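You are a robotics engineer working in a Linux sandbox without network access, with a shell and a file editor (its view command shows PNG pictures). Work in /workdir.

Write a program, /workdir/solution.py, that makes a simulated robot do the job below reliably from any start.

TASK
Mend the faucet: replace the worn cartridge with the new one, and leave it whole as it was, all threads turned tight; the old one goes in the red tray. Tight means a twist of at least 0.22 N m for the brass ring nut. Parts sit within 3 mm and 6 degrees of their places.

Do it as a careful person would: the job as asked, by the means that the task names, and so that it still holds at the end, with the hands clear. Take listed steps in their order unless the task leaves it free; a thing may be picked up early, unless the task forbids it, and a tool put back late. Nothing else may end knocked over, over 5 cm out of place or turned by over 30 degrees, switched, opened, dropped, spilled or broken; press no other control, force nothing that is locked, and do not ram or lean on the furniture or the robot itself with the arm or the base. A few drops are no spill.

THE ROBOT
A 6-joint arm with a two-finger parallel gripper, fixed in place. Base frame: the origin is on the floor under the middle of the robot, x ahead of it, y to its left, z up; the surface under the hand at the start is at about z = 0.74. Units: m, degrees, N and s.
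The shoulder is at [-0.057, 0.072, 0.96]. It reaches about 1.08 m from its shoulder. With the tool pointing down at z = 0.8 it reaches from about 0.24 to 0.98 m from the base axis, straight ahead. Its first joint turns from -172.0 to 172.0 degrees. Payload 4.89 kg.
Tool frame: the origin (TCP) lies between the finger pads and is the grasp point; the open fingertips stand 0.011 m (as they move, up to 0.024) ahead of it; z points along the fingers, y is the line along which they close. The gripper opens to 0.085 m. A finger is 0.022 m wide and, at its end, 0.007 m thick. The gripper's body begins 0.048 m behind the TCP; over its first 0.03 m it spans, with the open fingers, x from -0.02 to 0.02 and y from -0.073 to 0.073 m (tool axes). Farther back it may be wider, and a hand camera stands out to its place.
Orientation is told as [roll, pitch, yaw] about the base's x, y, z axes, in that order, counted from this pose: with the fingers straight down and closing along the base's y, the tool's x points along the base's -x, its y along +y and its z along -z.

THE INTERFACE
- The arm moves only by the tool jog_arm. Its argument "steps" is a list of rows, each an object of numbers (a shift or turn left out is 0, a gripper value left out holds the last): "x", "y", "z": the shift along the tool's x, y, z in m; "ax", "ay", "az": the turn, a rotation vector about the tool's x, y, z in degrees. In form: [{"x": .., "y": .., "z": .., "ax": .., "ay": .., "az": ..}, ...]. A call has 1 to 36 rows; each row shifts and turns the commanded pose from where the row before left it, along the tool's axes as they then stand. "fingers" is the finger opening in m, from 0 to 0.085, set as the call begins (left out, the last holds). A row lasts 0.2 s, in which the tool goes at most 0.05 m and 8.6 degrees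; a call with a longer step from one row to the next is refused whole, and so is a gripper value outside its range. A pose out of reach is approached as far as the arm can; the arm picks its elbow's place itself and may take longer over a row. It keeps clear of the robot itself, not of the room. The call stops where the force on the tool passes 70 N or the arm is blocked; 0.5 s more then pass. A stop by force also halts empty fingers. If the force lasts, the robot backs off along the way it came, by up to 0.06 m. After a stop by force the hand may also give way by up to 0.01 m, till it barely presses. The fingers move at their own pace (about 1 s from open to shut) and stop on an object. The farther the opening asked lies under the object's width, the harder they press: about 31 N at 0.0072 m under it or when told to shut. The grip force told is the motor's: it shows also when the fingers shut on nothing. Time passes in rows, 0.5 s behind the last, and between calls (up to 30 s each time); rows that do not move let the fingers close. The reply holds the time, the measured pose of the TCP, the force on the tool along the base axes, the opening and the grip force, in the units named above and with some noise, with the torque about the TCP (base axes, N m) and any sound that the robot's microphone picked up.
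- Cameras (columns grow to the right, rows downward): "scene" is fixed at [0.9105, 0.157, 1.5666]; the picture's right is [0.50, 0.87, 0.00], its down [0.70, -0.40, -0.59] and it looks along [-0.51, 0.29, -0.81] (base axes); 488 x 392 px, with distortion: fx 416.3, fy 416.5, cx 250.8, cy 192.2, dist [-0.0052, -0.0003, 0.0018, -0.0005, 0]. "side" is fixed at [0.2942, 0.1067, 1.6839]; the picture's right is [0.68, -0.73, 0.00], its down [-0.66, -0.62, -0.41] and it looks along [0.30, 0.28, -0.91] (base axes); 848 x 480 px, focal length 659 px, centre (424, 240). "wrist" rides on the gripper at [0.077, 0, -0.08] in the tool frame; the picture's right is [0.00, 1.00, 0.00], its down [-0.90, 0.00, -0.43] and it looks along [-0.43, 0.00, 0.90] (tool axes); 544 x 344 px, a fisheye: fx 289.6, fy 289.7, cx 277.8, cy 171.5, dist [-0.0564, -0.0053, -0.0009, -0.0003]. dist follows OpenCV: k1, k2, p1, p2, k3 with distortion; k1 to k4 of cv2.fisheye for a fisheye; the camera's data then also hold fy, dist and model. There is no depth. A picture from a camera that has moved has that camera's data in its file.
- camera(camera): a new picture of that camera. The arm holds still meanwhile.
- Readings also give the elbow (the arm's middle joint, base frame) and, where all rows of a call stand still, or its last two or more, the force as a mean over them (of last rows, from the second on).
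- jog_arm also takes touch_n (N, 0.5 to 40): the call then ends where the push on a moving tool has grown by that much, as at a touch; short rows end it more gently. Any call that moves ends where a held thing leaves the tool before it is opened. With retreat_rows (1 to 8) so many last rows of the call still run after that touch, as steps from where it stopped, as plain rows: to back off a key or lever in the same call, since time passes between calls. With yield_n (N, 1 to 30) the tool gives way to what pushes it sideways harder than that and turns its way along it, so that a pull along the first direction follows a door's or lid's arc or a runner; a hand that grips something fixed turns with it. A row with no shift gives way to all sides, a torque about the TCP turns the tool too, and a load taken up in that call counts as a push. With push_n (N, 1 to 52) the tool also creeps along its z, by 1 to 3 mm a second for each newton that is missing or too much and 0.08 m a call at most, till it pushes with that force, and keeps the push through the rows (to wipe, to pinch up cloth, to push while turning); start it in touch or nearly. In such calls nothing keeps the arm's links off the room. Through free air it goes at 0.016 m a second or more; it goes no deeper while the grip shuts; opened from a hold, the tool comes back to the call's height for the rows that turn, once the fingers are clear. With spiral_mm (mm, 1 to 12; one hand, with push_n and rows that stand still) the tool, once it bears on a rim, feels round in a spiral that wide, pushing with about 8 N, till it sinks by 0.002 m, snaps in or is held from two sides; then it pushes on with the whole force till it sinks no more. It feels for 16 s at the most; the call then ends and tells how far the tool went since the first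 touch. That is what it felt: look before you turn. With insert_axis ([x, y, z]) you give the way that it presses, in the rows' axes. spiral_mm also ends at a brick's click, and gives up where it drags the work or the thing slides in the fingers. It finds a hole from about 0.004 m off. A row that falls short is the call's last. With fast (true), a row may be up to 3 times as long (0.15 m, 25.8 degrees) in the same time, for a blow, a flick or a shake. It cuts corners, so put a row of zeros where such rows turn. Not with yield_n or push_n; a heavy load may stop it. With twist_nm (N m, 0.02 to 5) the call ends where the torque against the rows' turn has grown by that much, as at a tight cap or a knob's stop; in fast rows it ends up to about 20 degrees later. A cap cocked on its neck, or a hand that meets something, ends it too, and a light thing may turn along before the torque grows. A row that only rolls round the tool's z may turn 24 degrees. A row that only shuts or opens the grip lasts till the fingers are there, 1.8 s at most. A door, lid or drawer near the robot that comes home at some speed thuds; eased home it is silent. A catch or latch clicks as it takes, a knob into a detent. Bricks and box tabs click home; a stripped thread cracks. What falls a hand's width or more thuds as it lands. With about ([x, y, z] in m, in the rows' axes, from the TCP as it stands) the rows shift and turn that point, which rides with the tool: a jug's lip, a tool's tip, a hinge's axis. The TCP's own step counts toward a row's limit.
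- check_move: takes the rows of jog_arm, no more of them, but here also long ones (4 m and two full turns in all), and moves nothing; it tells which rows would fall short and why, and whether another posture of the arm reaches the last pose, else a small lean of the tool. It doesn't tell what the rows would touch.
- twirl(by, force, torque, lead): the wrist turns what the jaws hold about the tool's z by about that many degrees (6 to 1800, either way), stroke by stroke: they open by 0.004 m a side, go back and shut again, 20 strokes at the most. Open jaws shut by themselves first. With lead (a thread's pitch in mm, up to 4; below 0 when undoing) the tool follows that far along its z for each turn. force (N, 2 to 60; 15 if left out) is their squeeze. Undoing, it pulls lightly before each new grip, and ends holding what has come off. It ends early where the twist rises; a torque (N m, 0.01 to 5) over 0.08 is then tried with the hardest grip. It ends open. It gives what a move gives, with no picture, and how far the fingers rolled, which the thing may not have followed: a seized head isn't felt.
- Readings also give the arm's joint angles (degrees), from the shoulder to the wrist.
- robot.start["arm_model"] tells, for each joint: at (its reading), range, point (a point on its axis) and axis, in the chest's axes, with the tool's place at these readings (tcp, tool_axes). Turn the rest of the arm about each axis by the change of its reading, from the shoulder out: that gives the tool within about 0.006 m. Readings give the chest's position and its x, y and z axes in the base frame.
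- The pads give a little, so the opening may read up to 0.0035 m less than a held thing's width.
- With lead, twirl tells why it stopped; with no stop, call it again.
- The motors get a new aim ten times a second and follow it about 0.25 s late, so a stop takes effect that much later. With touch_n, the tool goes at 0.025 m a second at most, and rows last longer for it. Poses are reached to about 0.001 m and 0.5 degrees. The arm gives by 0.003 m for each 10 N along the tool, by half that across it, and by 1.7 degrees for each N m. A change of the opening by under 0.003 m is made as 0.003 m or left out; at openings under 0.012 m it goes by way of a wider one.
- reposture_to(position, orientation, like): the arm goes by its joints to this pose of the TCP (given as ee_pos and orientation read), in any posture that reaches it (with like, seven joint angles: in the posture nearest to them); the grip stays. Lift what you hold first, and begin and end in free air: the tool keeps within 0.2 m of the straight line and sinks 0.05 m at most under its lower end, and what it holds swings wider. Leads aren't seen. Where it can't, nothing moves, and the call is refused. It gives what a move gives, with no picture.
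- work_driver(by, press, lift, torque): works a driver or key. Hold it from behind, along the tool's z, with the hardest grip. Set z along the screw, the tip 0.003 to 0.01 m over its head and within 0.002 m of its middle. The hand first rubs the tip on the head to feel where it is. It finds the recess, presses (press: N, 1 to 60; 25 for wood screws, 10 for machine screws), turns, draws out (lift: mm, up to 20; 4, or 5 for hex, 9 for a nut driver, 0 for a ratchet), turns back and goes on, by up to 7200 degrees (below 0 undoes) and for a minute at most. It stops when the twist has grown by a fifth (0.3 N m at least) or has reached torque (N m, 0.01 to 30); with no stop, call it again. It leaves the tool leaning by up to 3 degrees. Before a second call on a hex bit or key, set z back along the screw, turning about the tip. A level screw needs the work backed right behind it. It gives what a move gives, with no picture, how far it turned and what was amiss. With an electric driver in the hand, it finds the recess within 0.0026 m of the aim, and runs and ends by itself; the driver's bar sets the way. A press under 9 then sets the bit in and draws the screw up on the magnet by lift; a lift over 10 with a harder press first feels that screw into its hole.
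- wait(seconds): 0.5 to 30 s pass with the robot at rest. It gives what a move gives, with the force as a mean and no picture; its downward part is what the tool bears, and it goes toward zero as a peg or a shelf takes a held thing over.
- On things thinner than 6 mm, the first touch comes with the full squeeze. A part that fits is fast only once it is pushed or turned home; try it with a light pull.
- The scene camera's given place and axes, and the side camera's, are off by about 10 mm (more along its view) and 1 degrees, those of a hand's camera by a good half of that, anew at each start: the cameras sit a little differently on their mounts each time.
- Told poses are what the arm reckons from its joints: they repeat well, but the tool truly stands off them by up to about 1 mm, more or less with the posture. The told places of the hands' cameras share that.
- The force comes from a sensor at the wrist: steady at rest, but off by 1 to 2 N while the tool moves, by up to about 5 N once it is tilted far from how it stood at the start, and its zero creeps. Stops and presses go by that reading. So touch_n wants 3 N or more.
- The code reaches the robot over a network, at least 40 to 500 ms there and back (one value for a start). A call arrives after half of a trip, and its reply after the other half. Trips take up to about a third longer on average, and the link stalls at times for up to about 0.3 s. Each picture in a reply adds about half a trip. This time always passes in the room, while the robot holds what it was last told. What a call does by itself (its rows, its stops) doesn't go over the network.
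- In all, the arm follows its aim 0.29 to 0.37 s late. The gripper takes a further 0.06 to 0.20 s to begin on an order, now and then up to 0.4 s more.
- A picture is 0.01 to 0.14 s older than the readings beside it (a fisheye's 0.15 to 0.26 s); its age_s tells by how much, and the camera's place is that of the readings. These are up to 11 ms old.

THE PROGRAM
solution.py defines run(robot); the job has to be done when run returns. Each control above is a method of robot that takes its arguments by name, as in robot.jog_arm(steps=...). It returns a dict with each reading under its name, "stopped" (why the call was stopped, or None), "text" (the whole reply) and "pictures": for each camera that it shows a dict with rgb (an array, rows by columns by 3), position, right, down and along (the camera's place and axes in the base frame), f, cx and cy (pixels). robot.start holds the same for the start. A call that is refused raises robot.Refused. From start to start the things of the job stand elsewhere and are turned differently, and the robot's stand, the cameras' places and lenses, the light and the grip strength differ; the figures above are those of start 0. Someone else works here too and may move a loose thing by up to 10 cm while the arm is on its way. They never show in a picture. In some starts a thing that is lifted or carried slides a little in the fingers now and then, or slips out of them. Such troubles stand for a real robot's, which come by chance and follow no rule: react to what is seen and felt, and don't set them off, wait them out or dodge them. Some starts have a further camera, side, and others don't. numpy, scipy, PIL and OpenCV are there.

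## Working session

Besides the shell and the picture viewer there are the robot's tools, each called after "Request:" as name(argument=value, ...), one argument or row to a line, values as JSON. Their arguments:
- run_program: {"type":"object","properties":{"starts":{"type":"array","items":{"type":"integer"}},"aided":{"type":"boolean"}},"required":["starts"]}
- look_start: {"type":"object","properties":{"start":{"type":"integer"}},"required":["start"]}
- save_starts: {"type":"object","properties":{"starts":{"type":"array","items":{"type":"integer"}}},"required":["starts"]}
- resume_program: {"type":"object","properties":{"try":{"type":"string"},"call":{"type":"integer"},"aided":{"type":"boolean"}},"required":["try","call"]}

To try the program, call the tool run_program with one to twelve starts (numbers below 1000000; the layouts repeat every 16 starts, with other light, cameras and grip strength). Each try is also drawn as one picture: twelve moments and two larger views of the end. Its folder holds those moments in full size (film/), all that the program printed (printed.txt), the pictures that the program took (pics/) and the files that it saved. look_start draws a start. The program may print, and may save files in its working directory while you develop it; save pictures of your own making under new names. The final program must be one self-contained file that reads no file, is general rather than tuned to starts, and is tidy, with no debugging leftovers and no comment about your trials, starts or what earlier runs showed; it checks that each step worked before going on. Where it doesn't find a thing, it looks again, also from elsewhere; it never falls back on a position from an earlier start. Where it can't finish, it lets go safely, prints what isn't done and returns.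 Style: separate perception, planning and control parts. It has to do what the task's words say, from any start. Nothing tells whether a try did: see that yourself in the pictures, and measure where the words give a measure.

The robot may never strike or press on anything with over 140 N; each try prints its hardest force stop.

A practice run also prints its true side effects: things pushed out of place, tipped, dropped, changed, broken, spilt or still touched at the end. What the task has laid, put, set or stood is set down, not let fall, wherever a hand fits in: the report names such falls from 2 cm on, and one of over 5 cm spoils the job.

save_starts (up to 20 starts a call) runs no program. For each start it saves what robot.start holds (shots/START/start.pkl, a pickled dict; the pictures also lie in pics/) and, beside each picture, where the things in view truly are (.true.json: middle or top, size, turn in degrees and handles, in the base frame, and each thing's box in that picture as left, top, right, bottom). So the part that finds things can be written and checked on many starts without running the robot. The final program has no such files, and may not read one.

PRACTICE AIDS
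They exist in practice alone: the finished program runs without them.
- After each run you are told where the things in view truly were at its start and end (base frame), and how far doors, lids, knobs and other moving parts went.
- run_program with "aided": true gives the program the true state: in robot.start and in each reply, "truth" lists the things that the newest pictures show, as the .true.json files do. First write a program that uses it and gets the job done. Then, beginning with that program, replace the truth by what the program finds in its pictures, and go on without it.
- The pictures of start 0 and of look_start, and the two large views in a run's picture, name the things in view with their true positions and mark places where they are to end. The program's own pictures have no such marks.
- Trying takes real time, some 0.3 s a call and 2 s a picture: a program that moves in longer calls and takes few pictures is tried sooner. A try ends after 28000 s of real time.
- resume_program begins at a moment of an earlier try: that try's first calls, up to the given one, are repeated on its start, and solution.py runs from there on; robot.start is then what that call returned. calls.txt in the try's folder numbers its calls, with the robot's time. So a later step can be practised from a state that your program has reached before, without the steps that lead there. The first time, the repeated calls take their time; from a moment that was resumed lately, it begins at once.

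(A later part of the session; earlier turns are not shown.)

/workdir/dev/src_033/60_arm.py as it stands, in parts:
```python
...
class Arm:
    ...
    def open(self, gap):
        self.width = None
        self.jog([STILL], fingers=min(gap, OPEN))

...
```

Request:
run_program(
  starts=[100,101,102,103,104,105,106,107,108,109,110,111],
)

```text
start 100: the program ran to its end; ended at 976 s after 317 calls; force stops 0; side effects: none; picture: runs/038_start100/film.png
truly, at the start (base frame, m): new cartridge middle [0.445, 0.463, 0.779], turned -20.0 degrees; chrome dome cover middle [0.637, 0.58, 0.841], turned 0.0 degrees; chrome lever middle [0.667, 0.58, 0.879], turned 0.0 degrees; red tray top [0.816, 0.471, 0.744], turned -35.0 degrees; green tube middle [0.252, 0.484, 0.744]; red tube middle [0.119, 0.485, 0.744]; green tube plug middle [0.212, 0.597, 0.748], turned 0.0 degrees; green tube plug middle [0.292, 0.597, 0.748], turned 0.0 degrees; red tube plug middle [0.159, 0.597, 0.748], turned 0.0 degrees; red tube plug middle [0.079, 0.597, 0.748], turned 0.0 degrees
truly, at the end (base frame, m): new cartridge middle [0.638, 0.578, 0.838], turned 1.0 degrees; chrome dome cover middle [0.638, 0.58, 0.841], turned 0.0 degrees; chrome lever middle [0.667, 0.58, 0.879], turned 1.0 degrees; worn cartridge middle [0.803, 0.465, 0.783], turned 0.0 degrees; red tray top [0.816, 0.471, 0.744], turned -35.0 degrees; faucet leaflet middle [0.623, 0.875, 0.873], turned -8.0 degrees; red tray middle [0.816, 0.471, 0.754], turned -35.0 degrees
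The faucet is mended, and the worn cartridge is in the red tray.

start 101: the program ran to its end; ended at 794 s after 309 calls; force stops 0; side effects: none; picture: runs/038_start101/film.png
truly, at the start (base frame, m): new cartridge middle [0.496, 0.393, 0.779], turned -29.0 degrees; chrome dome cover middle [0.637, 0.53, 0.841], turned 0.0 degrees; chrome lever middle [0.667, 0.53, 0.879], turned 0.0 degrees; red tray top [0.831, 0.453, 0.744], turned 7.0 degrees; green tube middle [0.252, 0.434, 0.744]; green tube plug middle [0.292, 0.547, 0.748], turned 0.0 degrees
truly, at the end (base frame, m): new cartridge middle [0.637, 0.529, 0.838], turned 0.0 degrees; chrome dome cover middle [0.637, 0.53, 0.841], turned 0.0 degrees; chrome lever middle [0.667, 0.53, 0.879], turned 0.0 degrees; worn cartridge middle [0.818, 0.444, 0.783], turned 0.0 degrees; red tray top [0.831, 0.453, 0.744], turned 7.0 degrees; faucet leaflet middle [0.612, 0.741, 0.873], turned 3.0 degrees; red tray middle [0.831, 0.453, 0.754], turned 7.0 degrees
The faucet is mended, and the worn cartridge is in the red tray.

start 102: the program ran to its end; ended at 883 s after 324 calls; force stops 0; side effects: none; picture: runs/038_start102/film.png
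truly, at the start (base frame, m): new cartridge middle [0.422, 0.505, 0.779], turned 133.0 degrees; chrome dome cover middle [0.537, 0.53, 0.841], turned 0.0 degrees; chrome lever middle [0.567, 0.53, 0.879], turned 0.0 degrees; red tray top [0.718, 0.389, 0.744], turned -26.0 degrees; green tube middle [0.152, 0.435, 0.744]
truly, at the end (base frame, m): new cartridge middle [0.537, 0.529, 0.838], turned 0.0 degrees; chrome dome cover middle [0.538, 0.53, 0.841], turned -3.0 degrees; chrome lever middle [0.567, 0.53, 0.879], turned 0.0 degrees; worn cartridge middle [0.708, 0.382, 0.783], turned 0.0 degrees; red tray top [0.718, 0.389, 0.744], turned -26.0 degrees; faucet leaflet middle [0.518, 0.741, 0.873], turned 7.0 degrees; red tray middle [0.718, 0.389, 0.754], turned -26.0 degrees
The faucet is mended, and the worn cartridge is in the red tray.

start 103: the program ran to its end; ended at 925 s after 320 calls; force stops 0; side effects: none; picture: runs/038_start103/film.png
truly, at the start (base frame, m): new cartridge middle [0.44, 0.679, 0.779], turned -67.0 degrees; chrome dome cover middle [0.587, 0.68, 0.841], turned 0.0 degrees; chrome lever middle [0.617, 0.68, 0.879], turned 0.0 degrees; red tray top [0.759, 0.551, 0.744], turned -10.0 degrees; red tube middle [0.069, 0.585, 0.744]; red tube plug middle [0.029, 0.697, 0.748], turned 0.0 degrees; red tube plug middle [0.109, 0.697, 0.748], turned 0.0 degrees; green tube plug middle [0.162, 0.697, 0.748], turned 0.0 degrees
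truly, at the end (base frame, m): new cartridge middle [0.587, 0.678, 0.838], turned 0.0 degrees; chrome dome cover middle [0.587, 0.681, 0.841], turned 0.0 degrees; chrome lever middle [0.617, 0.68, 0.879], turned 0.0 degrees; worn cartridge middle [0.749, 0.543, 0.783], turned 1.0 degrees; red tray top [0.759, 0.551, 0.744], turned -10.0 degrees; faucet leaflet middle [0.575, 0.917, 0.873], turned -1.0 degrees; red tray middle [0.759, 0.551, 0.754], turned -10.0 degrees
The faucet is mended, and the worn cartridge is in the red tray.

start 104: the program ran to its end; ended at 1216 s after 410 calls; force stops 0; side effects: none; picture: runs/038_start104/film.png
truly, at the start (base frame, m): new cartridge middle [0.518, 0.468, 0.779], turned -21.0 degrees; chrome dome cover middle [0.537, 0.63, 0.841], turned 0.0 degrees; chrome lever middle [0.567, 0.63, 0.879], turned 0.0 degrees; red tray top [0.687, 0.484, 0.744], turned 4.0 degrees; red tray middle [0.687, 0.484, 0.754], turned 4.0 degrees
truly, at the end (base frame, m): new cartridge middle [0.538, 0.628, 0.838], turned -1.0 degrees; chrome dome cover middle [0.537, 0.63, 0.841], turned -7.0 degrees; chrome lever middle [0.567, 0.63, 0.879], turned 0.0 degrees; worn cartridge middle [0.678, 0.473, 0.783], turned 0.0 degrees; red tray top [0.687, 0.484, 0.744], turned 4.0 degrees; faucet leaflet middle [0.54, 0.876, 0.873], turned 18.0 degrees; red tray middle [0.687, 0.484, 0.754], turned 4.0 degrees
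The faucet is mended, and the worn cartridge is in the red tray.

start 105: the program ran to its end; ended at 807 s after 317 calls; force stops 0; side effects: none; picture: runs/038_start105/film.png
truly, at the start (base frame, m): new cartridge middle [0.471, 0.52, 0.779], turned -98.0 degrees; chrome dome cover middle [0.637, 0.53, 0.841], turned 0.0 degrees; chrome lever middle [0.667, 0.53, 0.879], turned 0.0 degrees; red tray top [0.831, 0.49, 0.744], turned -10.0 degrees
truly, at the end (base frame, m): new cartridge middle [0.638, 0.529, 0.838], turned 0.0 degrees; chrome dome cover middle [0.638, 0.53, 0.841], turned 0.0 degrees; chrome lever middle [0.667, 0.53, 0.879], turned 0.0 degrees; worn cartridge middle [0.817, 0.481, 0.783], turned 1.0 degrees; red tray top [0.831, 0.49, 0.744], turned -10.0 degrees; faucet leaflet middle [0.609, 0.728, 0.873], turned -3.0 degrees; red tray middle [0.831, 0.49, 0.754], turned -10.0 degrees
The faucet is mended, and the worn cartridge is in the red tray.

start 106: the program ran to its end; ended at 834 s after 328 calls; force stops 0; side effects: none; picture: runs/038_start106/film.png
truly, at the start (base frame, m): new cartridge middle [0.355, 0.428, 0.779], turned 20.0 degrees; chrome dome cover middle [0.487, 0.53, 0.841], turned 0.0 degrees; chrome lever middle [0.517, 0.53, 0.879], turned 0.0 degrees; red tray top [0.671, 0.43, 0.744], turned 14.0 degrees
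truly, at the end (base frame, m): new cartridge middle [0.487, 0.529, 0.838], turned 0.0 degrees; chrome dome cover middle [0.487, 0.53, 0.841], turned 8.0 degrees; chrome lever middle [0.517, 0.53, 0.879], turned 0.0 degrees; worn cartridge middle [0.662, 0.421, 0.783], turned 0.0 degrees; red tray top [0.671, 0.43, 0.744], turned 14.0 degrees; faucet leaflet middle [0.431, 0.756, 0.873], turned -16.0 degrees; red tray middle [0.671, 0.43, 0.754], turned 14.0 degrees
The faucet is mended, and the worn cartridge is in the red tray.

start 107: the program ran to its end; ended at 925 s after 327 calls; force stops 0; side effects: none; picture: runs/038_start107/film.png
truly, at the start (base frame, m): new cartridge middle [0.367, 0.423, 0.779], turned -51.0 degrees; chrome dome cover middle [0.487, 0.53, 0.841], turned 0.0 degrees; chrome lever middle [0.517, 0.53, 0.879], turned 0.0 degrees; red tray top [0.606, 0.407, 0.744], turned 12.0 degrees; red tray middle [0.606, 0.407, 0.754], turned 12.0 degrees; faucet leaflet middle [0.427, 0.778, 0.873], turned 15.0 degrees; green tube plug middle [0.142, 0.547, 0.748], turned 0.0 degrees; green tube middle [0.102, 0.434, 0.744]
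truly, at the end (base frame, m): new cartridge middle [0.488, 0.529, 0.838], turned 1.0 degrees; chrome dome cover middle [0.488, 0.53, 0.841], turned -12.0 degrees; chrome lever middle [0.517, 0.53, 0.879], turned 0.0 degrees; worn cartridge middle [0.594, 0.402, 0.783], turned 0.0 degrees; red tray top [0.606, 0.407, 0.744], turned 12.0 degrees; faucet leaflet middle [0.427, 0.778, 0.873], turned 15.0 degrees; red tray middle [0.606, 0.407, 0.754], turned 12.0 degrees
The faucet is mended, and the worn cartridge is in the red tray.

start 108: the program ran to its end; ended at 799 s after 311 calls; force stops 0; side effects: none; picture: runs/038_start108/film.png
truly, at the start (base frame, m): new cartridge middle [0.591, 0.563, 0.779], turned 3.0 degrees; chrome dome cover middle [0.687, 0.48, 0.841], turned 0.0 degrees; chrome lever middle [0.717, 0.48, 0.879], turned 0.0 degrees; red tray top [0.816, 0.34, 0.744], turned -16.0 degrees; green tube middle [0.302, 0.385, 0.744]; green tube plug middle [0.342, 0.497, 0.748], turned 0.0 degrees; red tube middle [0.169, 0.385, 0.744]; green tube plug middle [0.262, 0.497, 0.748], turned 0.0 degrees; red tube plug middle [0.209, 0.497, 0.748], turned 0.0 degrees; red tube plug middle [0.129, 0.497, 0.748], turned 0.0 degrees
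truly, at the end (base frame, m): new cartridge middle [0.687, 0.479, 0.838], turned 0.0 degrees; chrome dome cover middle [0.688, 0.479, 0.841], turned -1.0 degrees; chrome lever middle [0.717, 0.481, 0.879], turned 1.0 degrees; worn cartridge middle [0.802, 0.333, 0.783], turned 0.0 degrees; red tray top [0.816, 0.34, 0.744], turned -16.0 degrees; red tray middle [0.816, 0.34, 0.754], turned -16.0 degrees; faucet leaflet middle [0.71, 0.776, 0.873], turned -1.0 degrees
The faucet is mended, and the worn cartridge is in the red tray.

start 109: the program ran to its end; ended at 829 s after 312 calls; force stops 0; side effects: none; picture: runs/038_start109/film.png
truly, at the start (base frame, m): new cartridge middle [0.358, 0.403, 0.779], turned -56.0 degrees; chrome dome cover middle [0.487, 0.53, 0.841], turned 0.0 degrees; chrome lever middle [0.517, 0.53, 0.879], turned 0.0 degrees; red tray top [0.669, 0.407, 0.744], turned -8.0 degrees; red tube middle [-0.031, 0.435, 0.744]; green tube middle [0.102, 0.434, 0.744]; red tube plug middle [0.009, 0.547, 0.748], turned 0.0 degrees; green tube plug middle [0.062, 0.547, 0.748], turned 0.0 degrees; red tube plug middle [-0.071, 0.548, 0.748], turned 0.0 degrees; green tube plug middle [0.142, 0.547, 0.748], turned 0.0 degrees
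truly, at the end (base frame, m): new cartridge middle [0.487, 0.528, 0.838], turned 0.0 degrees; chrome dome cover middle [0.487, 0.53, 0.841], turned 0.0 degrees; chrome lever middle [0.517, 0.53, 0.879], turned -1.0 degrees; worn cartridge middle [0.658, 0.399, 0.783], turned 0.0 degrees; red tray top [0.669, 0.407, 0.744], turned -8.0 degrees; red tray middle [0.669, 0.407, 0.754], turned -8.0 degrees; faucet leaflet middle [0.505, 0.844, 0.873], turned 10.0 degrees
The faucet is mended, and the worn cartridge is in the red tray.

start 110: the program ran to its end; ended at 853 s after 315 calls; force stops 0; side effects: none; picture: runs/038_start110/film.png
truly, at the start (base frame, m): new cartridge middle [0.369, 0.465, 0.779], turned -93.0 degrees; chrome dome cover middle [0.587, 0.58, 0.841], turned 0.0 degrees; chrome lever middle [0.617, 0.58, 0.879], turned 0.0 degrees; red tray top [0.776, 0.435, 0.744], turned 0.0 degrees; red tube plug middle [0.029, 0.597, 0.748], turned 0.0 degrees; red tube middle [0.069, 0.485, 0.744]; red tube plug middle [0.109, 0.597, 0.748], turned 0.0 degrees; green tube plug middle [0.162, 0.597, 0.748], turned 0.0 degrees; green tube middle [0.202, 0.484, 0.744]; green tube plug middle [0.242, 0.597, 0.748], turned 0.0 degrees
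truly, at the end (base frame, m): new cartridge middle [0.588, 0.579, 0.838], turned -1.0 degrees; chrome dome cover middle [0.587, 0.58, 0.841], turned 1.0 degrees; chrome lever middle [0.617, 0.579, 0.879], turned -1.0 degrees; worn cartridge middle [0.765, 0.427, 0.783], turned 0.0 degrees; red tray top [0.776, 0.435, 0.744], turned 0.0 degrees; faucet leaflet middle [0.597, 0.799, 0.873], turned 13.0 degrees; red tray middle [0.776, 0.435, 0.754], turned 0.0 degrees
The faucet is mended, and the worn cartridge is in the red tray.

start 111: the program ran to its end; ended at 848 s after 330 calls; force stops 0; side effects: none; picture: runs/038_start111/film.png
truly, at the start (base frame, m): new cartridge middle [0.422, 0.75, 0.779], turned -26.0 degrees; chrome dome cover middle [0.537, 0.63, 0.841], turned 0.0 degrees; chrome lever middle [0.567, 0.63, 0.879], turned 0.0 degrees; red tray top [0.636, 0.501, 0.744], turned -9.0 degrees; red tray middle [0.636, 0.501, 0.754], turned -9.0 degrees
truly, at the end (base frame, m): new cartridge middle [0.537, 0.628, 0.838], turned 0.0 degrees; chrome dome cover middle [0.538, 0.63, 0.841], turned 0.0 degrees; chrome lever middle [0.567, 0.63, 0.879], turned 1.0 degrees; worn cartridge middle [0.624, 0.491, 0.783], turned 0.0 degrees; red tray top [0.636, 0.501, 0.744], turned -9.0 degrees; red tray middle [0.636, 0.501, 0.754], turned -9.0 degrees; faucet leaflet middle [0.501, 0.906, 0.873], turned 4.0 degrees
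The faucet is mended, and the worn cartridge is in the red tray.
```

```bash
cd /workdir; python - <<'E'
import glob,json,os,re,numpy as np
for d in sorted(glob.glob('runs/038_start*')):
    s=''.join('C' if l.split()[3]=='camera' else 'T' if l.split()[3]=='twirl' else '.' for l in open(d+'/calls.txt'))
    p=re.sub(r'\.{4,}',lambda m:'(%d)'%len(m.group()),s).replace('.C','c')
    print(os.path.basename(d), s.count('C'), p[p.find('ccc('):])
E
grep -n "def choose_grip" -B62 -A45 src/50_plan.py; grep -n "^DOME" -A3 src/10_parts.py
```

```text
038_start100 68 ccc(7)C(7)Cc.ccc(10)C(7)Cc.ccccccc(5)T...T(8)C(7)Cc.ccc(10)C(8)Ccccccc(24)Cc.ccc(16)Cc...T.T(8)Ccc(17)Cc.ccc(21)Cc(21)Cc...
038_start101 68 ccc(9)C(7)Cc.ccc(7)C(7)Cc.ccccccc(5)T...T(8)C(7)Cc.ccc(10)C(8)Ccccccc(19)Cc.ccc(19)Cc...T.T(8)Ccc(16)Cc.ccc(18)Cc(20)Cc...
038_start102 68 ccc(7)C(7)Cc.ccc(10)C(7)Cc.ccccccc(5)T...T(8)C(7)Cc.ccc(8)C(8)Cc..ccccc(24)Cc.ccc(22)Cc...T.T(8)Ccc(19)Cc.ccc(21)Cc(19)Cc...
038_start103 70 ccc(7)C(7)Cc.ccc(10)C(7)Cc.ccccccc(5)T...T(8)C(7)Cc.ccc(10)C(7)Cc..ccccccc(16)Cc.ccc(22)Cc...T.T(8)Ccc(19)Cc.ccc(21)Cc(18)Cc...
038_start104 89 ccc(9)C(7)Cc.ccc(7)C(7)Cc.ccccccc(5)T...T(8)C(7)Cc.ccc(10)C(7)Ccccccc(12)Cccccc.c(12)C(8)C.c.c.ccc.c(12)C(8)Ccccc(17)Cc.ccc(22)Cc...T.T(8)Ccc(20)Cc.ccc(22)Cc(19)Cc...
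038_start105 70 ccc(7)C(7)Cc.ccc(10)C(7)Cc.ccccccc...T...T(8)C(7)Cc.ccc(11)C(7)Cc..ccccccc(19)Cc.ccc(19)Cc...T.T(8)Ccc(19)Cc.ccc(18)Cc(19)Cc...
038_start106 73 ccc(7)C(7)Cc.ccc(9)C(7)Cc.ccccccc..T...T(8)C(7)Cc.ccc(7)C(8)Ccccccc(21)Cc.ccc(20)Cc...T.T(8)Ccccc(6)Ccc(22)Cc.ccc(19)Cc(19)Cc...
038_start107 72 ccc(14)Cc.ccc(10)CcCcc(10)C(7)Cc.ccccccc(5)T...T(8)C(7)Cc.ccc(8)C(7)Ccccccc(22)Cc.ccc(19)Cc...T.T(8)Ccc(16)Cc.ccc(19)Cc(19)Cc...
038_start108 68 ccc(7)C(7)Cc.ccc(7)C(7)Cc.ccccccc..T...T(8)C(7)Cc.ccc(10)C(8)Cc..ccccc(15)Cc.ccc(18)Cc...T.T(8)Ccc(22)Cc.ccc(19)Cc(22)Cc...
038_start109 68 ccc(10)C(7)Cc.ccc(7)C(7)Cc.ccccccc(5)T...T(8)C(7)Cc.ccc(8)C(8)Ccccccc(15)Cc.ccc(22)Cc...T.T(8)Ccc(22)Cc.ccc(18)Cc(19)Cc...
038_start110 68 ccc(10)C(7)Cc.ccc(7)C(7)Cc.ccccccc(5)T...T(8)C(7)Cc.ccc(8)C(8)Ccccccc(17)Cc.ccc(22)Cc...T.T(8)Ccc(20)Cc.ccc(21)Cc(19)Cc...
038_start111 68 ccc(10)C(7)Cc.ccc(10)C(7)Cc.ccccccc...T...T(8)C(7)Cc.ccc(10)C(7)Cc..ccccc(21)Cc.ccc(22)Cc...T.T(8)Ccc(22)Cc.ccc(21)Cc(23)Cc...
154-    """The yaw of a hand that can tip the fallen part up about the line along which the fingers close."""
155-    return pose.yaw + 90 if part.shape is LEVER and pose.tilt > 150 else bearing(-pose.axes[:, 2])
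156-
157-
158-def tipping_pitch(part, grasp):
159-    """The hand's pitch that lets the held part stand, or else lie on its side; 0 if this grasp does not lend itself to it."""
160-    x, y, z = grasp.axes[:, 2]
161-    upright = wrap(np.degrees(np.arctan2(x, -z)) - 7) + 7
162-    stands = PITCHES[0] - part.balance < upright < PITCHES[-1] + part.balance
163-    pitch = float(np.clip(upright if stands else upright - np.copysign(90, upright), PITCHES[0], PITCHES[-1]))
164-    handle_swings = part.shape is LEVER and abs(grasp.axes[1, 0]) < 0.975 and abs(pitch - upright) > 10
165-    return 0.0 if abs(pitch) < 10 or abs(y) > 0.8 or handle_swings else pitch
166-
167-
168-def pinch_cost(part, hand, girth):
169-    """Mostly the tilt that is left after tipping the part with this grip; steep hands and a release from high up count too."""
170-    grasp = hand.grasp_of(part.pose)
171-    tipped = replace(hand, pitch=tipping_pitch(part, grasp))
172-    left = tipped.carries(grasp)
173-    useful = part.pose.tilt > FALLEN and (tipped.pitch or not hand.pitch or left.tilt < FALLEN)
174-    steep = max(hand.pitch, -30 - hand.pitch, 0) + max(tipped.pitch - 60, -30 - tipped.pitch, 0)
175-    fall = max(left.place(part.shape.points)[:, 2].min() - lowest(tipped, hand_boxes(girth)) - 0.012, 0)
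176-    return 10 * left.tilt + abs(hand.yaw - easy_yaw(hand.position)) + 3 * steep + 4e4 * fall + 1500 * (not useful)
177-
178-
179-def pinches(part, scene):
180-    """Grips across the part's axis, each with its cost.
181-
182-    For a part that stands they are a last resort, which brings it out of a far or narrow place.
183-    """
184-    for rank, (station, girth) in enumerate(part.pinches):
185-        place = part.pose.place(station * UP)
186-        floor = max(part.pose.place(part.shape.points)[:, 2].min(), scene.floor(place))
187-        for yaw, pitch in itertools.product(tipping_yaw(part, part.pose) + np.arange(0, 360, 15), PITCHES):
188-            askew = abs(heading(yaw + 90) @ part.pose.axes[:, 2])
189-            if askew < 0.3 and (pitch or part.pose.tilt > FALLEN):
190-                hand = Hand(place, wound(yaw, place), pitch)
191-                hand.position = place - 0.012 * hand.axes[:, 2]
192-                beside = max(scene.floor(place + side * (girth / 2 + 0.015) * heading(yaw + 90)) for side in (-1, 1))
193-                ground = max(floor, beside if beside < place[2] - 0.003 else floor)
194-                hand = hand.raised(max(0.0, ground + 0.002 - lowest(hand, hand_boxes(girth))))
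195-                yield Grip(hand, girth, girth + 0.03 * askew), pinch_cost(part, hand, girth) + 900 * rank
196-
197-
198-def face_grips(part):
199-    """Grips on the two faces of a round part that lies on its side, each with its cost: for getting it out of a corner."""
200-    width = part.shape.high[2]
201-    for yaw in bearing(part.pose.axes[:, 2]) + np.array([-90, 90]) if part.round and abs(part.pose.tilt - 90) < 15 else ():
202-        hand = Hand(part.middle + 0.02 * UP, wound(yaw, part.middle))
203-        yield Grip(hand, width, width), 2000 + abs(hand.yaw - easy_yaw(hand.position))
204-
205-
206-def ways_out(part, scene):
207-    """Ways on which the part comes free without catching on the faucet: a level shift, and the steps along it and up."""
208-    points = part.pose.place(part.shape.points) + 0.003 * UP
209-    for shift in [np.zeros(3)] + [length * heading(angle) for length in (0.02, 0.04, 0.07) for angle in range(0, 360, 30)]:
210-        steps = [share * shift for share in np.linspace(0, 1, 5)] + [shift + rise * UP for rise in np.arange(0.01, 0.1, 0.01)]
211-        caught = [BODY.inside(scene.faucet.local(points + step)).sum() for step in steps]
212-        if max(caught) <= caught[0] + 5:
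213-            yield shift, steps
214-
215-
216:def choose_grip(part, scene, final_yaw, failed):
217-    """The best grip on the part that has a clear way in and out; those that have failed come last."""
218-    obstacles, choices = scene.obstacles(without=part), []
219-    obstacles = obstacles[np.linalg.norm(obstacles - part.middle, axis=1) < 0.4]
220-    from_above = top_grips(part, final_yaw, scene) if part.pose.tilt <= FALLEN else ()
221-    for snug, cost in (*from_above, *(() if part.seated else pinches(part, scene)), *face_grips(part)):
222-        for spare in (0.02, 0.01) if reachable(snug.hand, scene.table) else ():
223-            grip = replace(snug, gap=snug.gap + spare)
224-            room = min(clearance(grip.hand, hand_boxes(grip.gap), obstacles), 0.01)
225-            choices.append((room * (spare / 0.02) ** 0.5 - 5e-6 * cost - 0.01 * sum(map(grip.likeness, failed)), grip))
226-    if not choices:
227-        raise Mishap(f"the {part.name} is out of reach")
228-    grips = [grip for _, grip in sorted(choices, key=lambda choice: -choice[0])]
229-    ways = [] if part.seated else list(ways_out(part, scene))
230-    obstacles = np.concatenate([obstacles, part.pose.place(part.shape.points)])
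231-    for least, grip, (shift, steps) in itertools.product((0.001, -0.003), grips, ways):
232-        if all(clearance(grip.hand.shifted(step), hand_boxes(grip.gap), obstacles) > least for step in steps):
233-            return replace(grip, entry=grip.hand.shifted(shift) if shift.any() else None, clear=least > 0)
234-    return grips[0]
235-
236-
237-def parking_turns(part, grasp, pitch, yaw, easy):
238-    """Ways to turn the hand for setting the part down, each with the pinch that has to follow if it will not yet stand."""
239-    origin = np.zeros(3)
240-    left = Hand(origin, 0.0, pitch).carries(grasp)
241-    if not pitch and left.tilt <= FALLEN:
242-        return [[Hand(origin, yaw)], [Hand(origin, easy)]]
243-    offset = 0.0 if pitch else tipping_yaw(part, left)
244-    return [[Hand(origin, easy + wrap(aside - offset), pitch), Hand(origin, easy + aside, -30 if pitch >= 0 else 30)]
245-            [:1 + (left.tilt > FALLEN)] for aside in (-90, -70, -110, -50, -30, -10, 90, 70)]
246-
247-
248-def parking_place(part, grasp, gap, yaw, scene):
249-    """The hand's pose for setting the held part down on free table: near the faucet, far from the edge, clear of all.
250-
251-    A part that has to be tipped again and again is tried at other places; where room is short, it is tipped less.
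252-    """
253-    obstacles, faucet = scene.obstacles(without=part), scene.faucet.position
254-    from_above, boxes, spots = cKDTree(obstacles[:, :2]), hand_boxes(gap + 0.02), np.array(tiles(faucet, 0.32, 0.01))
255-    costs = np.linalg.norm(spots - faucet, axis=1) + np.maximum(0.22 - scene.table.grid.read(scene.table.from_edge, spots), 0)
256-    costs += 0.04 * sum(np.linalg.norm(spots - earlier, axis=1) < 0.1 for earlier in part.tipped_at[:-1])
257-    for pitch in tipping_pitch(part, grasp) * np.array([1.0, 0.8, 0.6, 0.0]):
258-        choices = []
259-        for rank, hands in enumerate(parking_turns(part, grasp, pitch, yaw, easy_yaw(faucet))):
260-            points = hands[0].carries(grasp).place(part.shape.points)
261-            rise = -min(points[:, 2].min(), lowest(hands[0], boxes) + 0.002)
182:DOME = Shape(Lathe([(24.5, 0), (26.7, 0), (26.7, 17), (25, 24), (22, 28), (16, 31), (13, 31), (13, 29), (24.5, 19)]))
183-NUT = Shape(Lathe([(20.5, 0), (23.1, 0), (23.1, 16), (12.7, 16), (12.7, 13.7), (20.5, 13.7)]))
184-CARTRIDGE = Shape(Lathe([(0, 0), (17.2, 0), (17.2, 41.5), (12, 41.5), (12, 53), (0, 53)]),
185-                  Placed(Block((9, 9, 24.4)), (0, 0, 65.2)), LUG)
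```

```bash
cd /workdir; python - <<'E'
import glob,os,cv2,numpy as np
def nums(r): return [int(os.path.basename(f)[:3]) for f in sorted(glob.glob(f'runs/038_start{r}/pics/*_wrist.png'))]
a,b,c=nums(104),nums(106),nums(107)
print(a,b,c,sep='\n')
rows=[]
for run,ns in ((104,[a[i] for i in (49,50,52,56,57)]),(104,[a[i] for i in (58,62,64,65,66)]),(106,b[-17:-12]),(106,b[-12:-7]),(107,[c[i] for i in (17,18,22,23,28)])):
    ims=[]
    for n in ns:
        im=cv2.imread(f'runs/038_start{run}/pics/{n:03d}_wrist.png'); cv2.putText(im,f'{run}:{n}',(5,30),0,1.1,(0,255,255),2); ims.append(im)
    rows.append(np.hstack(ims))
cv2.imwrite('tmp/m.png',cv2.resize(np.vstack(rows),None,fx=0.68,fy=0.68,interpolation=cv2.INTER_AREA))
E
```

```text
[0, 4, 7, 10, 12, 15, 17, 20, 22, 25, 27, 32, 34, 37, 40, 44, 47, 49, 62, 72, 74, 78, 80, 83, 92, 101, 104, 108, 110, 112, 115, 117, 119, 121, 143, 152, 154, 158, 160, 162, 174, 182, 185, 187, 189, 191, 193, 196, 209, 212, 214, 216, 219, 221, 224, 238, 247, 251, 254, 257, 260, 262, 265, 279, 288, 290, 292, 294, 297, 315, 318, 321, 323, 325, 349, 351, 367, 369, 372, 393, 395, 398, 401, 403, 426, 429, 449, 451]
[0, 4, 7, 10, 12, 14, 17, 19, 21, 24, 26, 32, 34, 37, 39, 43, 46, 48, 58, 67, 70, 73, 76, 78, 90, 99, 101, 105, 107, 109, 112, 114, 116, 118, 137, 146, 148, 151, 154, 156, 164, 174, 176, 178, 181, 183, 185, 187, 211, 213, 216, 218, 220, 243, 245, 262, 264, 266, 268, 270, 277, 280, 282, 306, 308, 311, 313, 316, 336, 338, 359, 361]
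[0, 4, 7, 10, 12, 14, 17, 19, 22, 24, 27, 31, 33, 36, 38, 42, 45, 47, 65, 68, 72, 74, 76, 90, 92, 93, 95, 98, 110, 119, 121, 125, 127, 129, 132, 134, 136, 138, 160, 169, 171, 174, 176, 179, 188, 197, 199, 201, 203, 205, 208, 210, 235, 237, 240, 242, 244, 265, 268, 285, 287, 289, 307, 309, 312, 314, 316, 337, 339, 360, 362]
```

View /workdir/tmp/m.png

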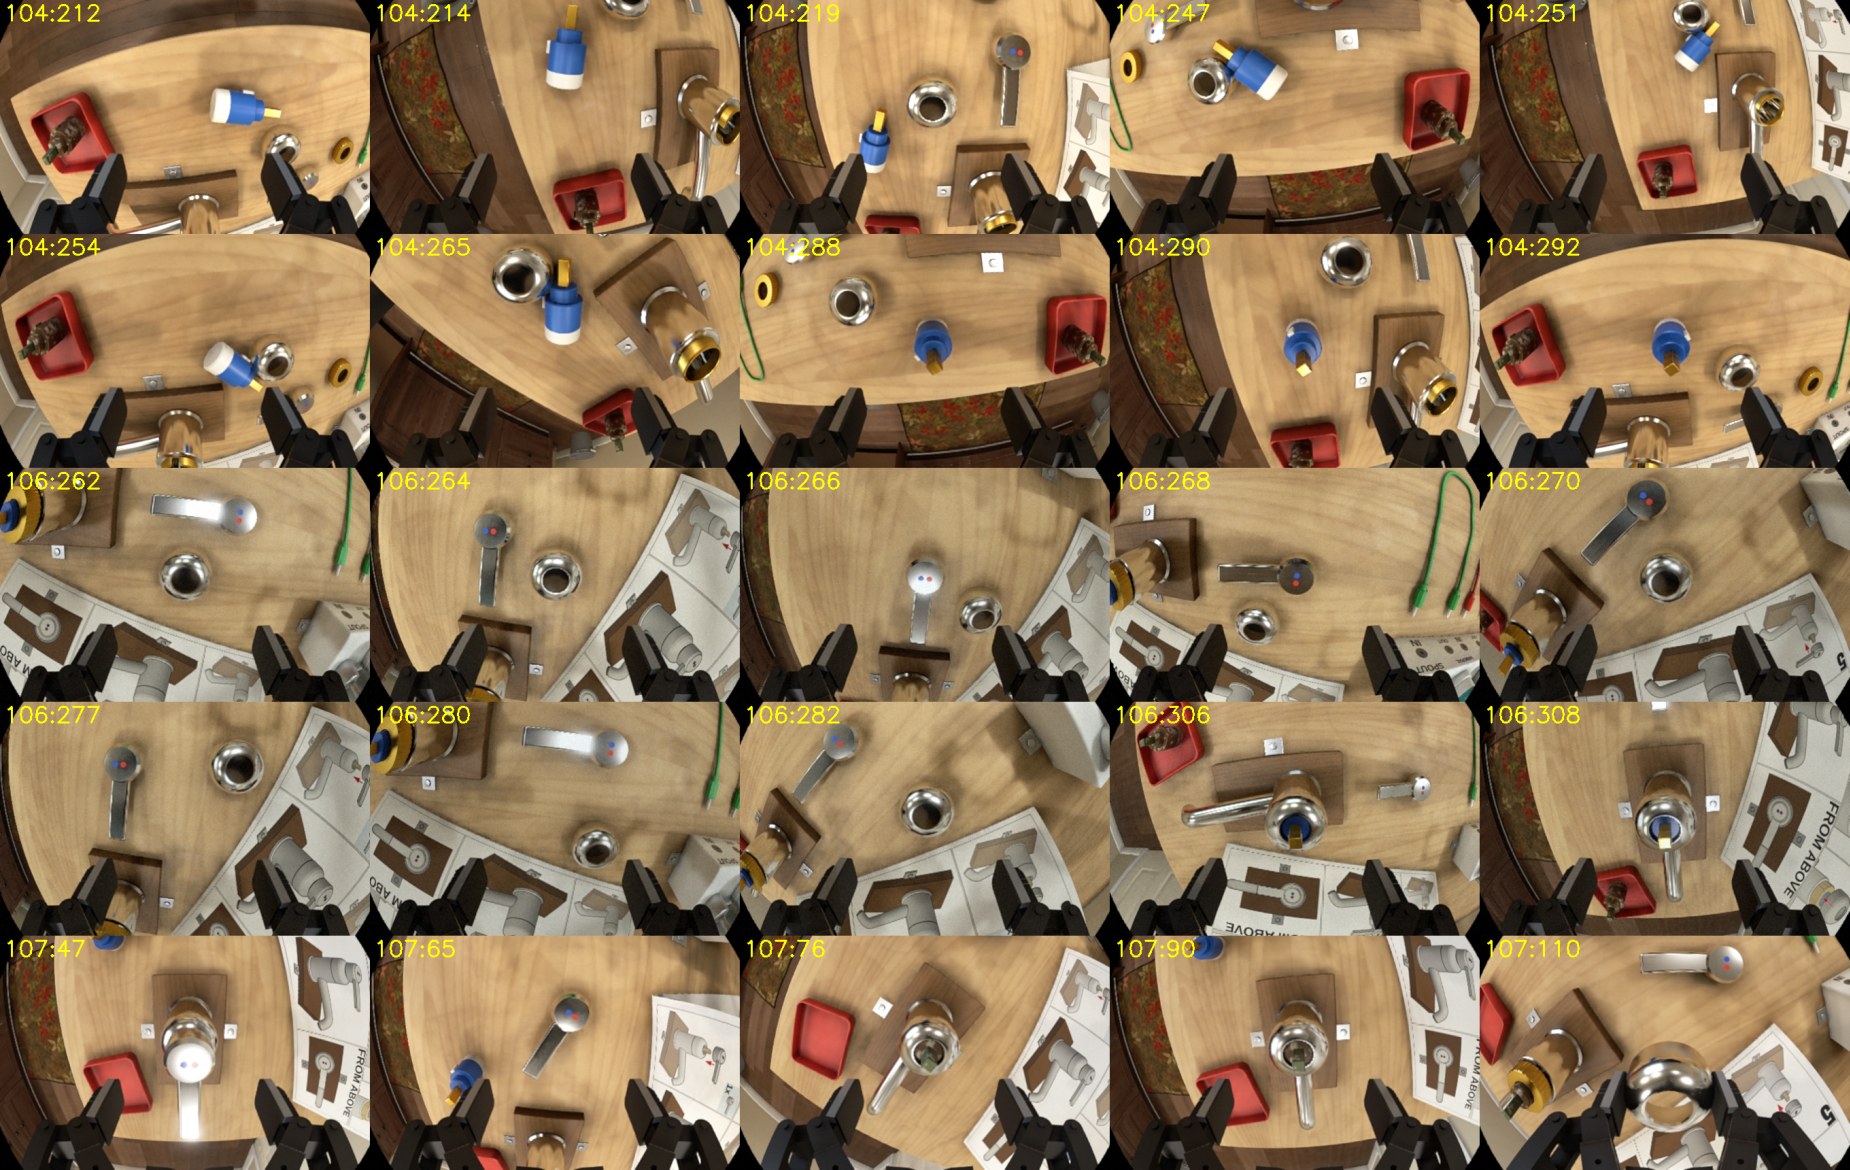

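Request:
run_program(
  starts=[112,113,114,115,116,117,118,119,120,121,122,123],
)

```text
start 112: the program ran to its end; ended at 989 s after 342 calls; force stops 0; side effects: none; picture: runs/039_start112/film.png
truly, at the start (base frame, m): new cartridge middle [0.36, 0.393, 0.779], turned 92.0 degrees; chrome dome cover middle [0.487, 0.48, 0.841], turned 0.0 degrees; chrome lever middle [0.517, 0.48, 0.879], turned 0.0 degrees; red tray top [0.681, 0.383, 0.744], turned 8.0 degrees; green tube plug middle [0.062, 0.497, 0.748], turned 0.0 degrees; green tube middle [0.102, 0.385, 0.744]; green tube plug middle [0.142, 0.497, 0.748], turned 0.0 degrees; red tube plug middle [0.009, 0.497, 0.748], turned 0.0 degrees; red tube middle [-0.031, 0.385, 0.744]; red tube plug middle [-0.071, 0.497, 0.748], turned 0.0 degrees
truly, at the end (base frame, m): new cartridge middle [0.487, 0.478, 0.838], turned 0.0 degrees; chrome dome cover middle [0.488, 0.48, 0.841], turned 1.0 degrees; chrome lever middle [0.517, 0.48, 0.879], turned 1.0 degrees; worn cartridge middle [0.671, 0.375, 0.783], turned 0.0 degrees; red tray top [0.681, 0.383, 0.744], turned 8.0 degrees; faucet leaflet middle [0.505, 0.692, 0.873], turned 8.0 degrees; red tray middle [0.681, 0.383, 0.754], turned 8.0 degrees
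The faucet is mended, and the worn cartridge is in the red tray.

start 113: the program ran to its end; ended at 908 s after 316 calls; force stops 0; side effects: none; picture: runs/039_start113/film.png
truly, at the start (base frame, m): new cartridge middle [0.418, 0.548, 0.779], turned 148.0 degrees; chrome dome cover middle [0.637, 0.63, 0.841], turned 0.0 degrees; chrome lever middle [0.667, 0.63, 0.879], turned 0.0 degrees; red tray top [0.73, 0.482, 0.744], turned -2.0 degrees
truly, at the end (base frame, m): new cartridge middle [0.638, 0.628, 0.838], turned 0.0 degrees; chrome dome cover middle [0.638, 0.629, 0.841], turned 1.0 degrees; chrome lever middle [0.667, 0.63, 0.879], turned 0.0 degrees; worn cartridge middle [0.718, 0.473, 0.783], turned 0.0 degrees; red tray top [0.73, 0.482, 0.744], turned -2.0 degrees; red tray middle [0.73, 0.482, 0.754], turned -2.0 degrees; faucet leaflet middle [0.623, 0.932, 0.873], turned 12.0 degrees
The faucet is mended, and the worn cartridge is in the red tray.

start 114: the program ran to its end; ended at 850 s after 325 calls; force stops 0; side effects: none; picture: runs/039_start114/film.png
truly, at the start (base frame, m): new cartridge middle [0.394, 0.53, 0.779], turned -161.0 degrees; chrome dome cover middle [0.587, 0.53, 0.841], turned 0.0 degrees; chrome lever middle [0.617, 0.53, 0.879], turned 0.0 degrees; red tray top [0.742, 0.399, 0.744], turned -14.0 degrees; red tray middle [0.742, 0.399, 0.754], turned -14.0 degrees
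truly, at the end (base frame, m): new cartridge middle [0.587, 0.528, 0.838], turned 0.0 degrees; chrome dome cover middle [0.588, 0.53, 0.841], turned 1.0 degrees; chrome lever middle [0.617, 0.529, 0.879], turned -1.0 degrees; worn cartridge middle [0.731, 0.391, 0.783], turned 0.0 degrees; red tray top [0.742, 0.399, 0.744], turned -14.0 degrees; faucet leaflet middle [0.591, 0.755, 0.873], turned 9.0 degrees; red tray middle [0.742, 0.399, 0.754], turned -14.0 degrees
The faucet is mended, and the worn cartridge is in the red tray.

start 115: the program ran to its end; ended at 836 s after 326 calls; force stops 0; side effects: none; picture: runs/039_start115/film.png
truly, at the start (base frame, m): new cartridge middle [0.532, 0.412, 0.779], turned 95.0 degrees; chrome dome cover middle [0.587, 0.53, 0.841], turned 0.0 degrees; chrome lever middle [0.617, 0.53, 0.879], turned 0.0 degrees; red tray top [0.764, 0.452, 0.744], turned -6.0 degrees; green tube middle [0.202, 0.435, 0.744]; green tube plug middle [0.242, 0.547, 0.748], turned 0.0 degrees; green tube plug middle [0.162, 0.547, 0.748], turned 0.0 degrees; red tube middle [0.069, 0.435, 0.744]; red tube plug middle [0.109, 0.547, 0.748], turned 0.0 degrees
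truly, at the end (base frame, m): new cartridge middle [0.587, 0.529, 0.838], turned 0.0 degrees; chrome dome cover middle [0.587, 0.529, 0.841], turned 1.0 degrees; chrome lever middle [0.617, 0.53, 0.879], turned 0.0 degrees; worn cartridge middle [0.754, 0.445, 0.783], turned 0.0 degrees; red tray top [0.764, 0.453, 0.744], turned -6.0 degrees; faucet leaflet middle [0.551, 0.762, 0.873], turned -15.0 degrees; red tray middle [0.764, 0.453, 0.754], turned -6.0 degrees
The faucet is mended, and the worn cartridge is in the red tray.

start 116: the program ran to its end; ended at 821 s after 324 calls; force stops 0; side effects: none; picture: runs/039_start116/film.png
truly, at the start (base frame, m): new cartridge middle [0.445, 0.463, 0.779], turned -20.0 degrees; chrome dome cover middle [0.637, 0.58, 0.841], turned 0.0 degrees; chrome lever middle [0.667, 0.58, 0.879], turned 0.0 degrees; red tray top [0.816, 0.471, 0.744], turned -35.0 degrees
truly, at the end (base frame, m): new cartridge middle [0.637, 0.578, 0.838], turned 0.0 degrees; chrome dome cover middle [0.637, 0.579, 0.841], turned 1.0 degrees; chrome lever middle [0.667, 0.58, 0.879], turned 0.0 degrees; worn cartridge middle [0.803, 0.466, 0.783], turned 0.0 degrees; red tray top [0.816, 0.471, 0.744], turned -35.0 degrees; faucet leaflet middle [0.623, 0.875, 0.873], turned -8.0 degrees; red tray middle [0.816, 0.471, 0.754], turned -35.0 degrees
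The faucet is mended, and the worn cartridge is in the red tray.

start 117: the program ran to its end; ended at 968 s after 370 calls; force stops 0; side effects: none; picture: runs/039_start117/film.png
truly, at the start (base frame, m): new cartridge middle [0.496, 0.393, 0.779], turned -29.0 degrees; chrome dome cover middle [0.637, 0.53, 0.841], turned 0.0 degrees; chrome lever middle [0.667, 0.53, 0.879], turned 0.0 degrees; red tray top [0.831, 0.453, 0.744], turned 7.0 degrees; green tube plug middle [0.292, 0.547, 0.748], turned 0.0 degrees; green tube middle [0.252, 0.434, 0.744]; green tube plug middle [0.212, 0.547, 0.748], turned 0.0 degrees
truly, at the end (base frame, m): new cartridge middle [0.637, 0.528, 0.838], turned 0.0 degrees; chrome dome cover middle [0.637, 0.529, 0.841], turned 0.0 degrees; chrome lever middle [0.667, 0.53, 0.879], turned 0.0 degrees; worn cartridge middle [0.82, 0.444, 0.783], turned 0.0 degrees; red tray top [0.831, 0.453, 0.744], turned 7.0 degrees; faucet leaflet middle [0.612, 0.741, 0.873], turned 3.0 degrees; red tray middle [0.831, 0.453, 0.754], turned 7.0 degrees
The faucet is mended, and the worn cartridge is in the red tray.

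start 118: the program ran to its end; ended at 839 s after 326 calls; force stops 0; side effects: none; picture: runs/039_start118/film.png
truly, at the start (base frame, m): new cartridge middle [0.422, 0.505, 0.779], turned 133.0 degrees; chrome dome cover middle [0.537, 0.53, 0.841], turned 0.0 degrees; chrome lever middle [0.567, 0.53, 0.879], turned 0.0 degrees; red tray top [0.718, 0.389, 0.744], turned -26.0 degrees; red tray middle [0.718, 0.389, 0.754], turned -26.0 degrees; faucet leaflet middle [0.519, 0.741, 0.873], turned 7.0 degrees; green tube plug middle [0.192, 0.547, 0.748], turned 0.0 degrees; green tube middle [0.152, 0.434, 0.744]
truly, at the end (base frame, m): new cartridge middle [0.537, 0.528, 0.838], turned 0.0 degrees; chrome dome cover middle [0.538, 0.53, 0.841], turned 0.0 degrees; chrome lever middle [0.567, 0.53, 0.879], turned 0.0 degrees; worn cartridge middle [0.708, 0.381, 0.783], turned 0.0 degrees; red tray top [0.718, 0.389, 0.744], turned -26.0 degrees; faucet leaflet middle [0.519, 0.741, 0.873], turned 7.0 degrees; red tray middle [0.718, 0.389, 0.754], turned -26.0 degrees
The faucet is mended, and the worn cartridge is in the red tray.

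start 119: the program ran to its end; ended at 836 s after 318 calls; force stops 0; side effects: none; picture: runs/039_start119/film.png
truly, at the start (base frame, m): new cartridge middle [0.441, 0.679, 0.779], turned -67.0 degrees; chrome dome cover middle [0.587, 0.68, 0.841], turned 0.0 degrees; chrome lever middle [0.617, 0.68, 0.879], turned 0.0 degrees; red tray top [0.759, 0.55, 0.744], turned -10.0 degrees
truly, at the end (base frame, m): new cartridge middle [0.587, 0.678, 0.838], turned 0.0 degrees; chrome dome cover middle [0.588, 0.68, 0.841], turned 0.0 degrees; chrome lever middle [0.617, 0.681, 0.879], turned 2.0 degrees; worn cartridge middle [0.748, 0.541, 0.783], turned 0.0 degrees; red tray top [0.759, 0.55, 0.744], turned -10.0 degrees; faucet leaflet middle [0.575, 0.917, 0.873], turned -1.0 degrees; red tray middle [0.759, 0.55, 0.754], turned -10.0 degrees
The faucet is mended, and the worn cartridge is in the red tray.

start 120: the program ran to its end; ended at 883 s after 322 calls; force stops 0; side effects: none; picture: runs/039_start120/film.png
truly, at the start (base frame, m): new cartridge middle [0.518, 0.468, 0.779], turned -21.0 degrees; chrome dome cover middle [0.537, 0.63, 0.841], turned 0.0 degrees; chrome lever middle [0.567, 0.63, 0.879], turned 0.0 degrees; red tray top [0.687, 0.484, 0.744], turned 4.0 degrees
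truly, at the end (base frame, m): new cartridge middle [0.537, 0.629, 0.838], turned 0.0 degrees; chrome dome cover middle [0.537, 0.63, 0.841], turned 0.0 degrees; chrome lever middle [0.567, 0.63, 0.879], turned 0.0 degrees; worn cartridge middle [0.677, 0.473, 0.783], turned 1.0 degrees; red tray top [0.687, 0.484, 0.744], turned 4.0 degrees; faucet leaflet middle [0.539, 0.876, 0.873], turned 18.0 degrees; red tray middle [0.687, 0.484, 0.754], turned 4.0 degrees
The faucet is mended, and the worn cartridge is in the red tray.

start 121: the program ran to its end; ended at 1150 s after 413 calls; force stops 0; side effects: none; picture: runs/039_start121/film.png
truly, at the start (base frame, m): new cartridge middle [0.471, 0.52, 0.779], turned -98.0 degrees; chrome dome cover middle [0.637, 0.53, 0.841], turned 0.0 degrees; chrome lever middle [0.667, 0.53, 0.879], turned 0.0 degrees; red tray top [0.831, 0.491, 0.744], turned -10.0 degrees
truly, at the end (base frame, m): new cartridge middle [0.637, 0.528, 0.838], turned 0.0 degrees; chrome dome cover middle [0.638, 0.529, 0.841], turned 0.0 degrees; chrome lever middle [0.667, 0.53, 0.879], turned 0.0 degrees; worn cartridge middle [0.821, 0.482, 0.783], turned 0.0 degrees; red tray top [0.831, 0.491, 0.744], turned -10.0 degrees; faucet leaflet middle [0.609, 0.729, 0.873], turned -3.0 degrees; red tray middle [0.831, 0.491, 0.754], turned -10.0 degrees
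The faucet is mended, and the worn cartridge is in the red tray.

start 122: the program ran to its end; ended at 847 s after 326 calls; force stops 0; side effects: none; picture: runs/039_start122/film.png
truly, at the start (base frame, m): new cartridge middle [0.355, 0.429, 0.779], turned 20.0 degrees; chrome dome cover middle [0.487, 0.53, 0.841], turned 0.0 degrees; chrome lever middle [0.517, 0.53, 0.879], turned 0.0 degrees; red tray top [0.671, 0.43, 0.744], turned 14.0 degrees; green tube plug middle [0.142, 0.547, 0.748], turned 0.0 degrees; green tube middle [0.102, 0.435, 0.744]; green tube plug middle [0.062, 0.547, 0.748], turned 0.0 degrees; faucet leaflet middle [0.431, 0.756, 0.873], turned -16.0 degrees; red tube plug middle [0.009, 0.547, 0.748], turned 0.0 degrees
truly, at the end (base frame, m): new cartridge middle [0.487, 0.529, 0.838], turned 1.0 degrees; chrome dome cover middle [0.488, 0.53, 0.841], turned 0.0 degrees; chrome lever middle [0.517, 0.53, 0.879], turned 0.0 degrees; worn cartridge middle [0.66, 0.421, 0.783], turned 0.0 degrees; red tray top [0.671, 0.43, 0.744], turned 14.0 degrees; faucet leaflet middle [0.431, 0.756, 0.873], turned -16.0 degrees; red tray middle [0.671, 0.43, 0.754], turned 14.0 degrees
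The faucet is mended, and the worn cartridge is in the red tray.

start 123: the program ran to its end; ended at 820 s after 316 calls; force stops 0; side effects: none; picture: runs/039_start123/film.png
truly, at the start (base frame, m): new cartridge middle [0.367, 0.423, 0.779], turned -51.0 degrees; chrome dome cover middle [0.487, 0.53, 0.841], turned 0.0 degrees; chrome lever middle [0.517, 0.53, 0.879], turned 0.0 degrees; red tray top [0.606, 0.407, 0.744], turned 12.0 degrees; red tube plug middle [0.009, 0.547, 0.748], turned 0.0 degrees; green tube plug middle [0.062, 0.547, 0.748], turned 0.0 degrees; red tube plug middle [-0.071, 0.548, 0.748], turned 0.0 degrees; green tube plug middle [0.142, 0.547, 0.748], turned 0.0 degrees; red tube middle [-0.031, 0.435, 0.744]; green tube middle [0.102, 0.434, 0.744]
truly, at the end (base frame, m): new cartridge middle [0.487, 0.529, 0.838], turned 0.0 degrees; chrome dome cover middle [0.487, 0.53, 0.841], turned 6.0 degrees; chrome lever middle [0.517, 0.531, 0.879], turned 2.0 degrees; worn cartridge middle [0.595, 0.398, 0.783], turned 0.0 degrees; red tray top [0.606, 0.407, 0.744], turned 12.0 degrees; faucet leaflet middle [0.427, 0.778, 0.873], turned 15.0 degrees; red tray middle [0.606, 0.407, 0.754], turned 12.0 degrees
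The faucet is mended, and the worn cartridge is in the red tray.
```

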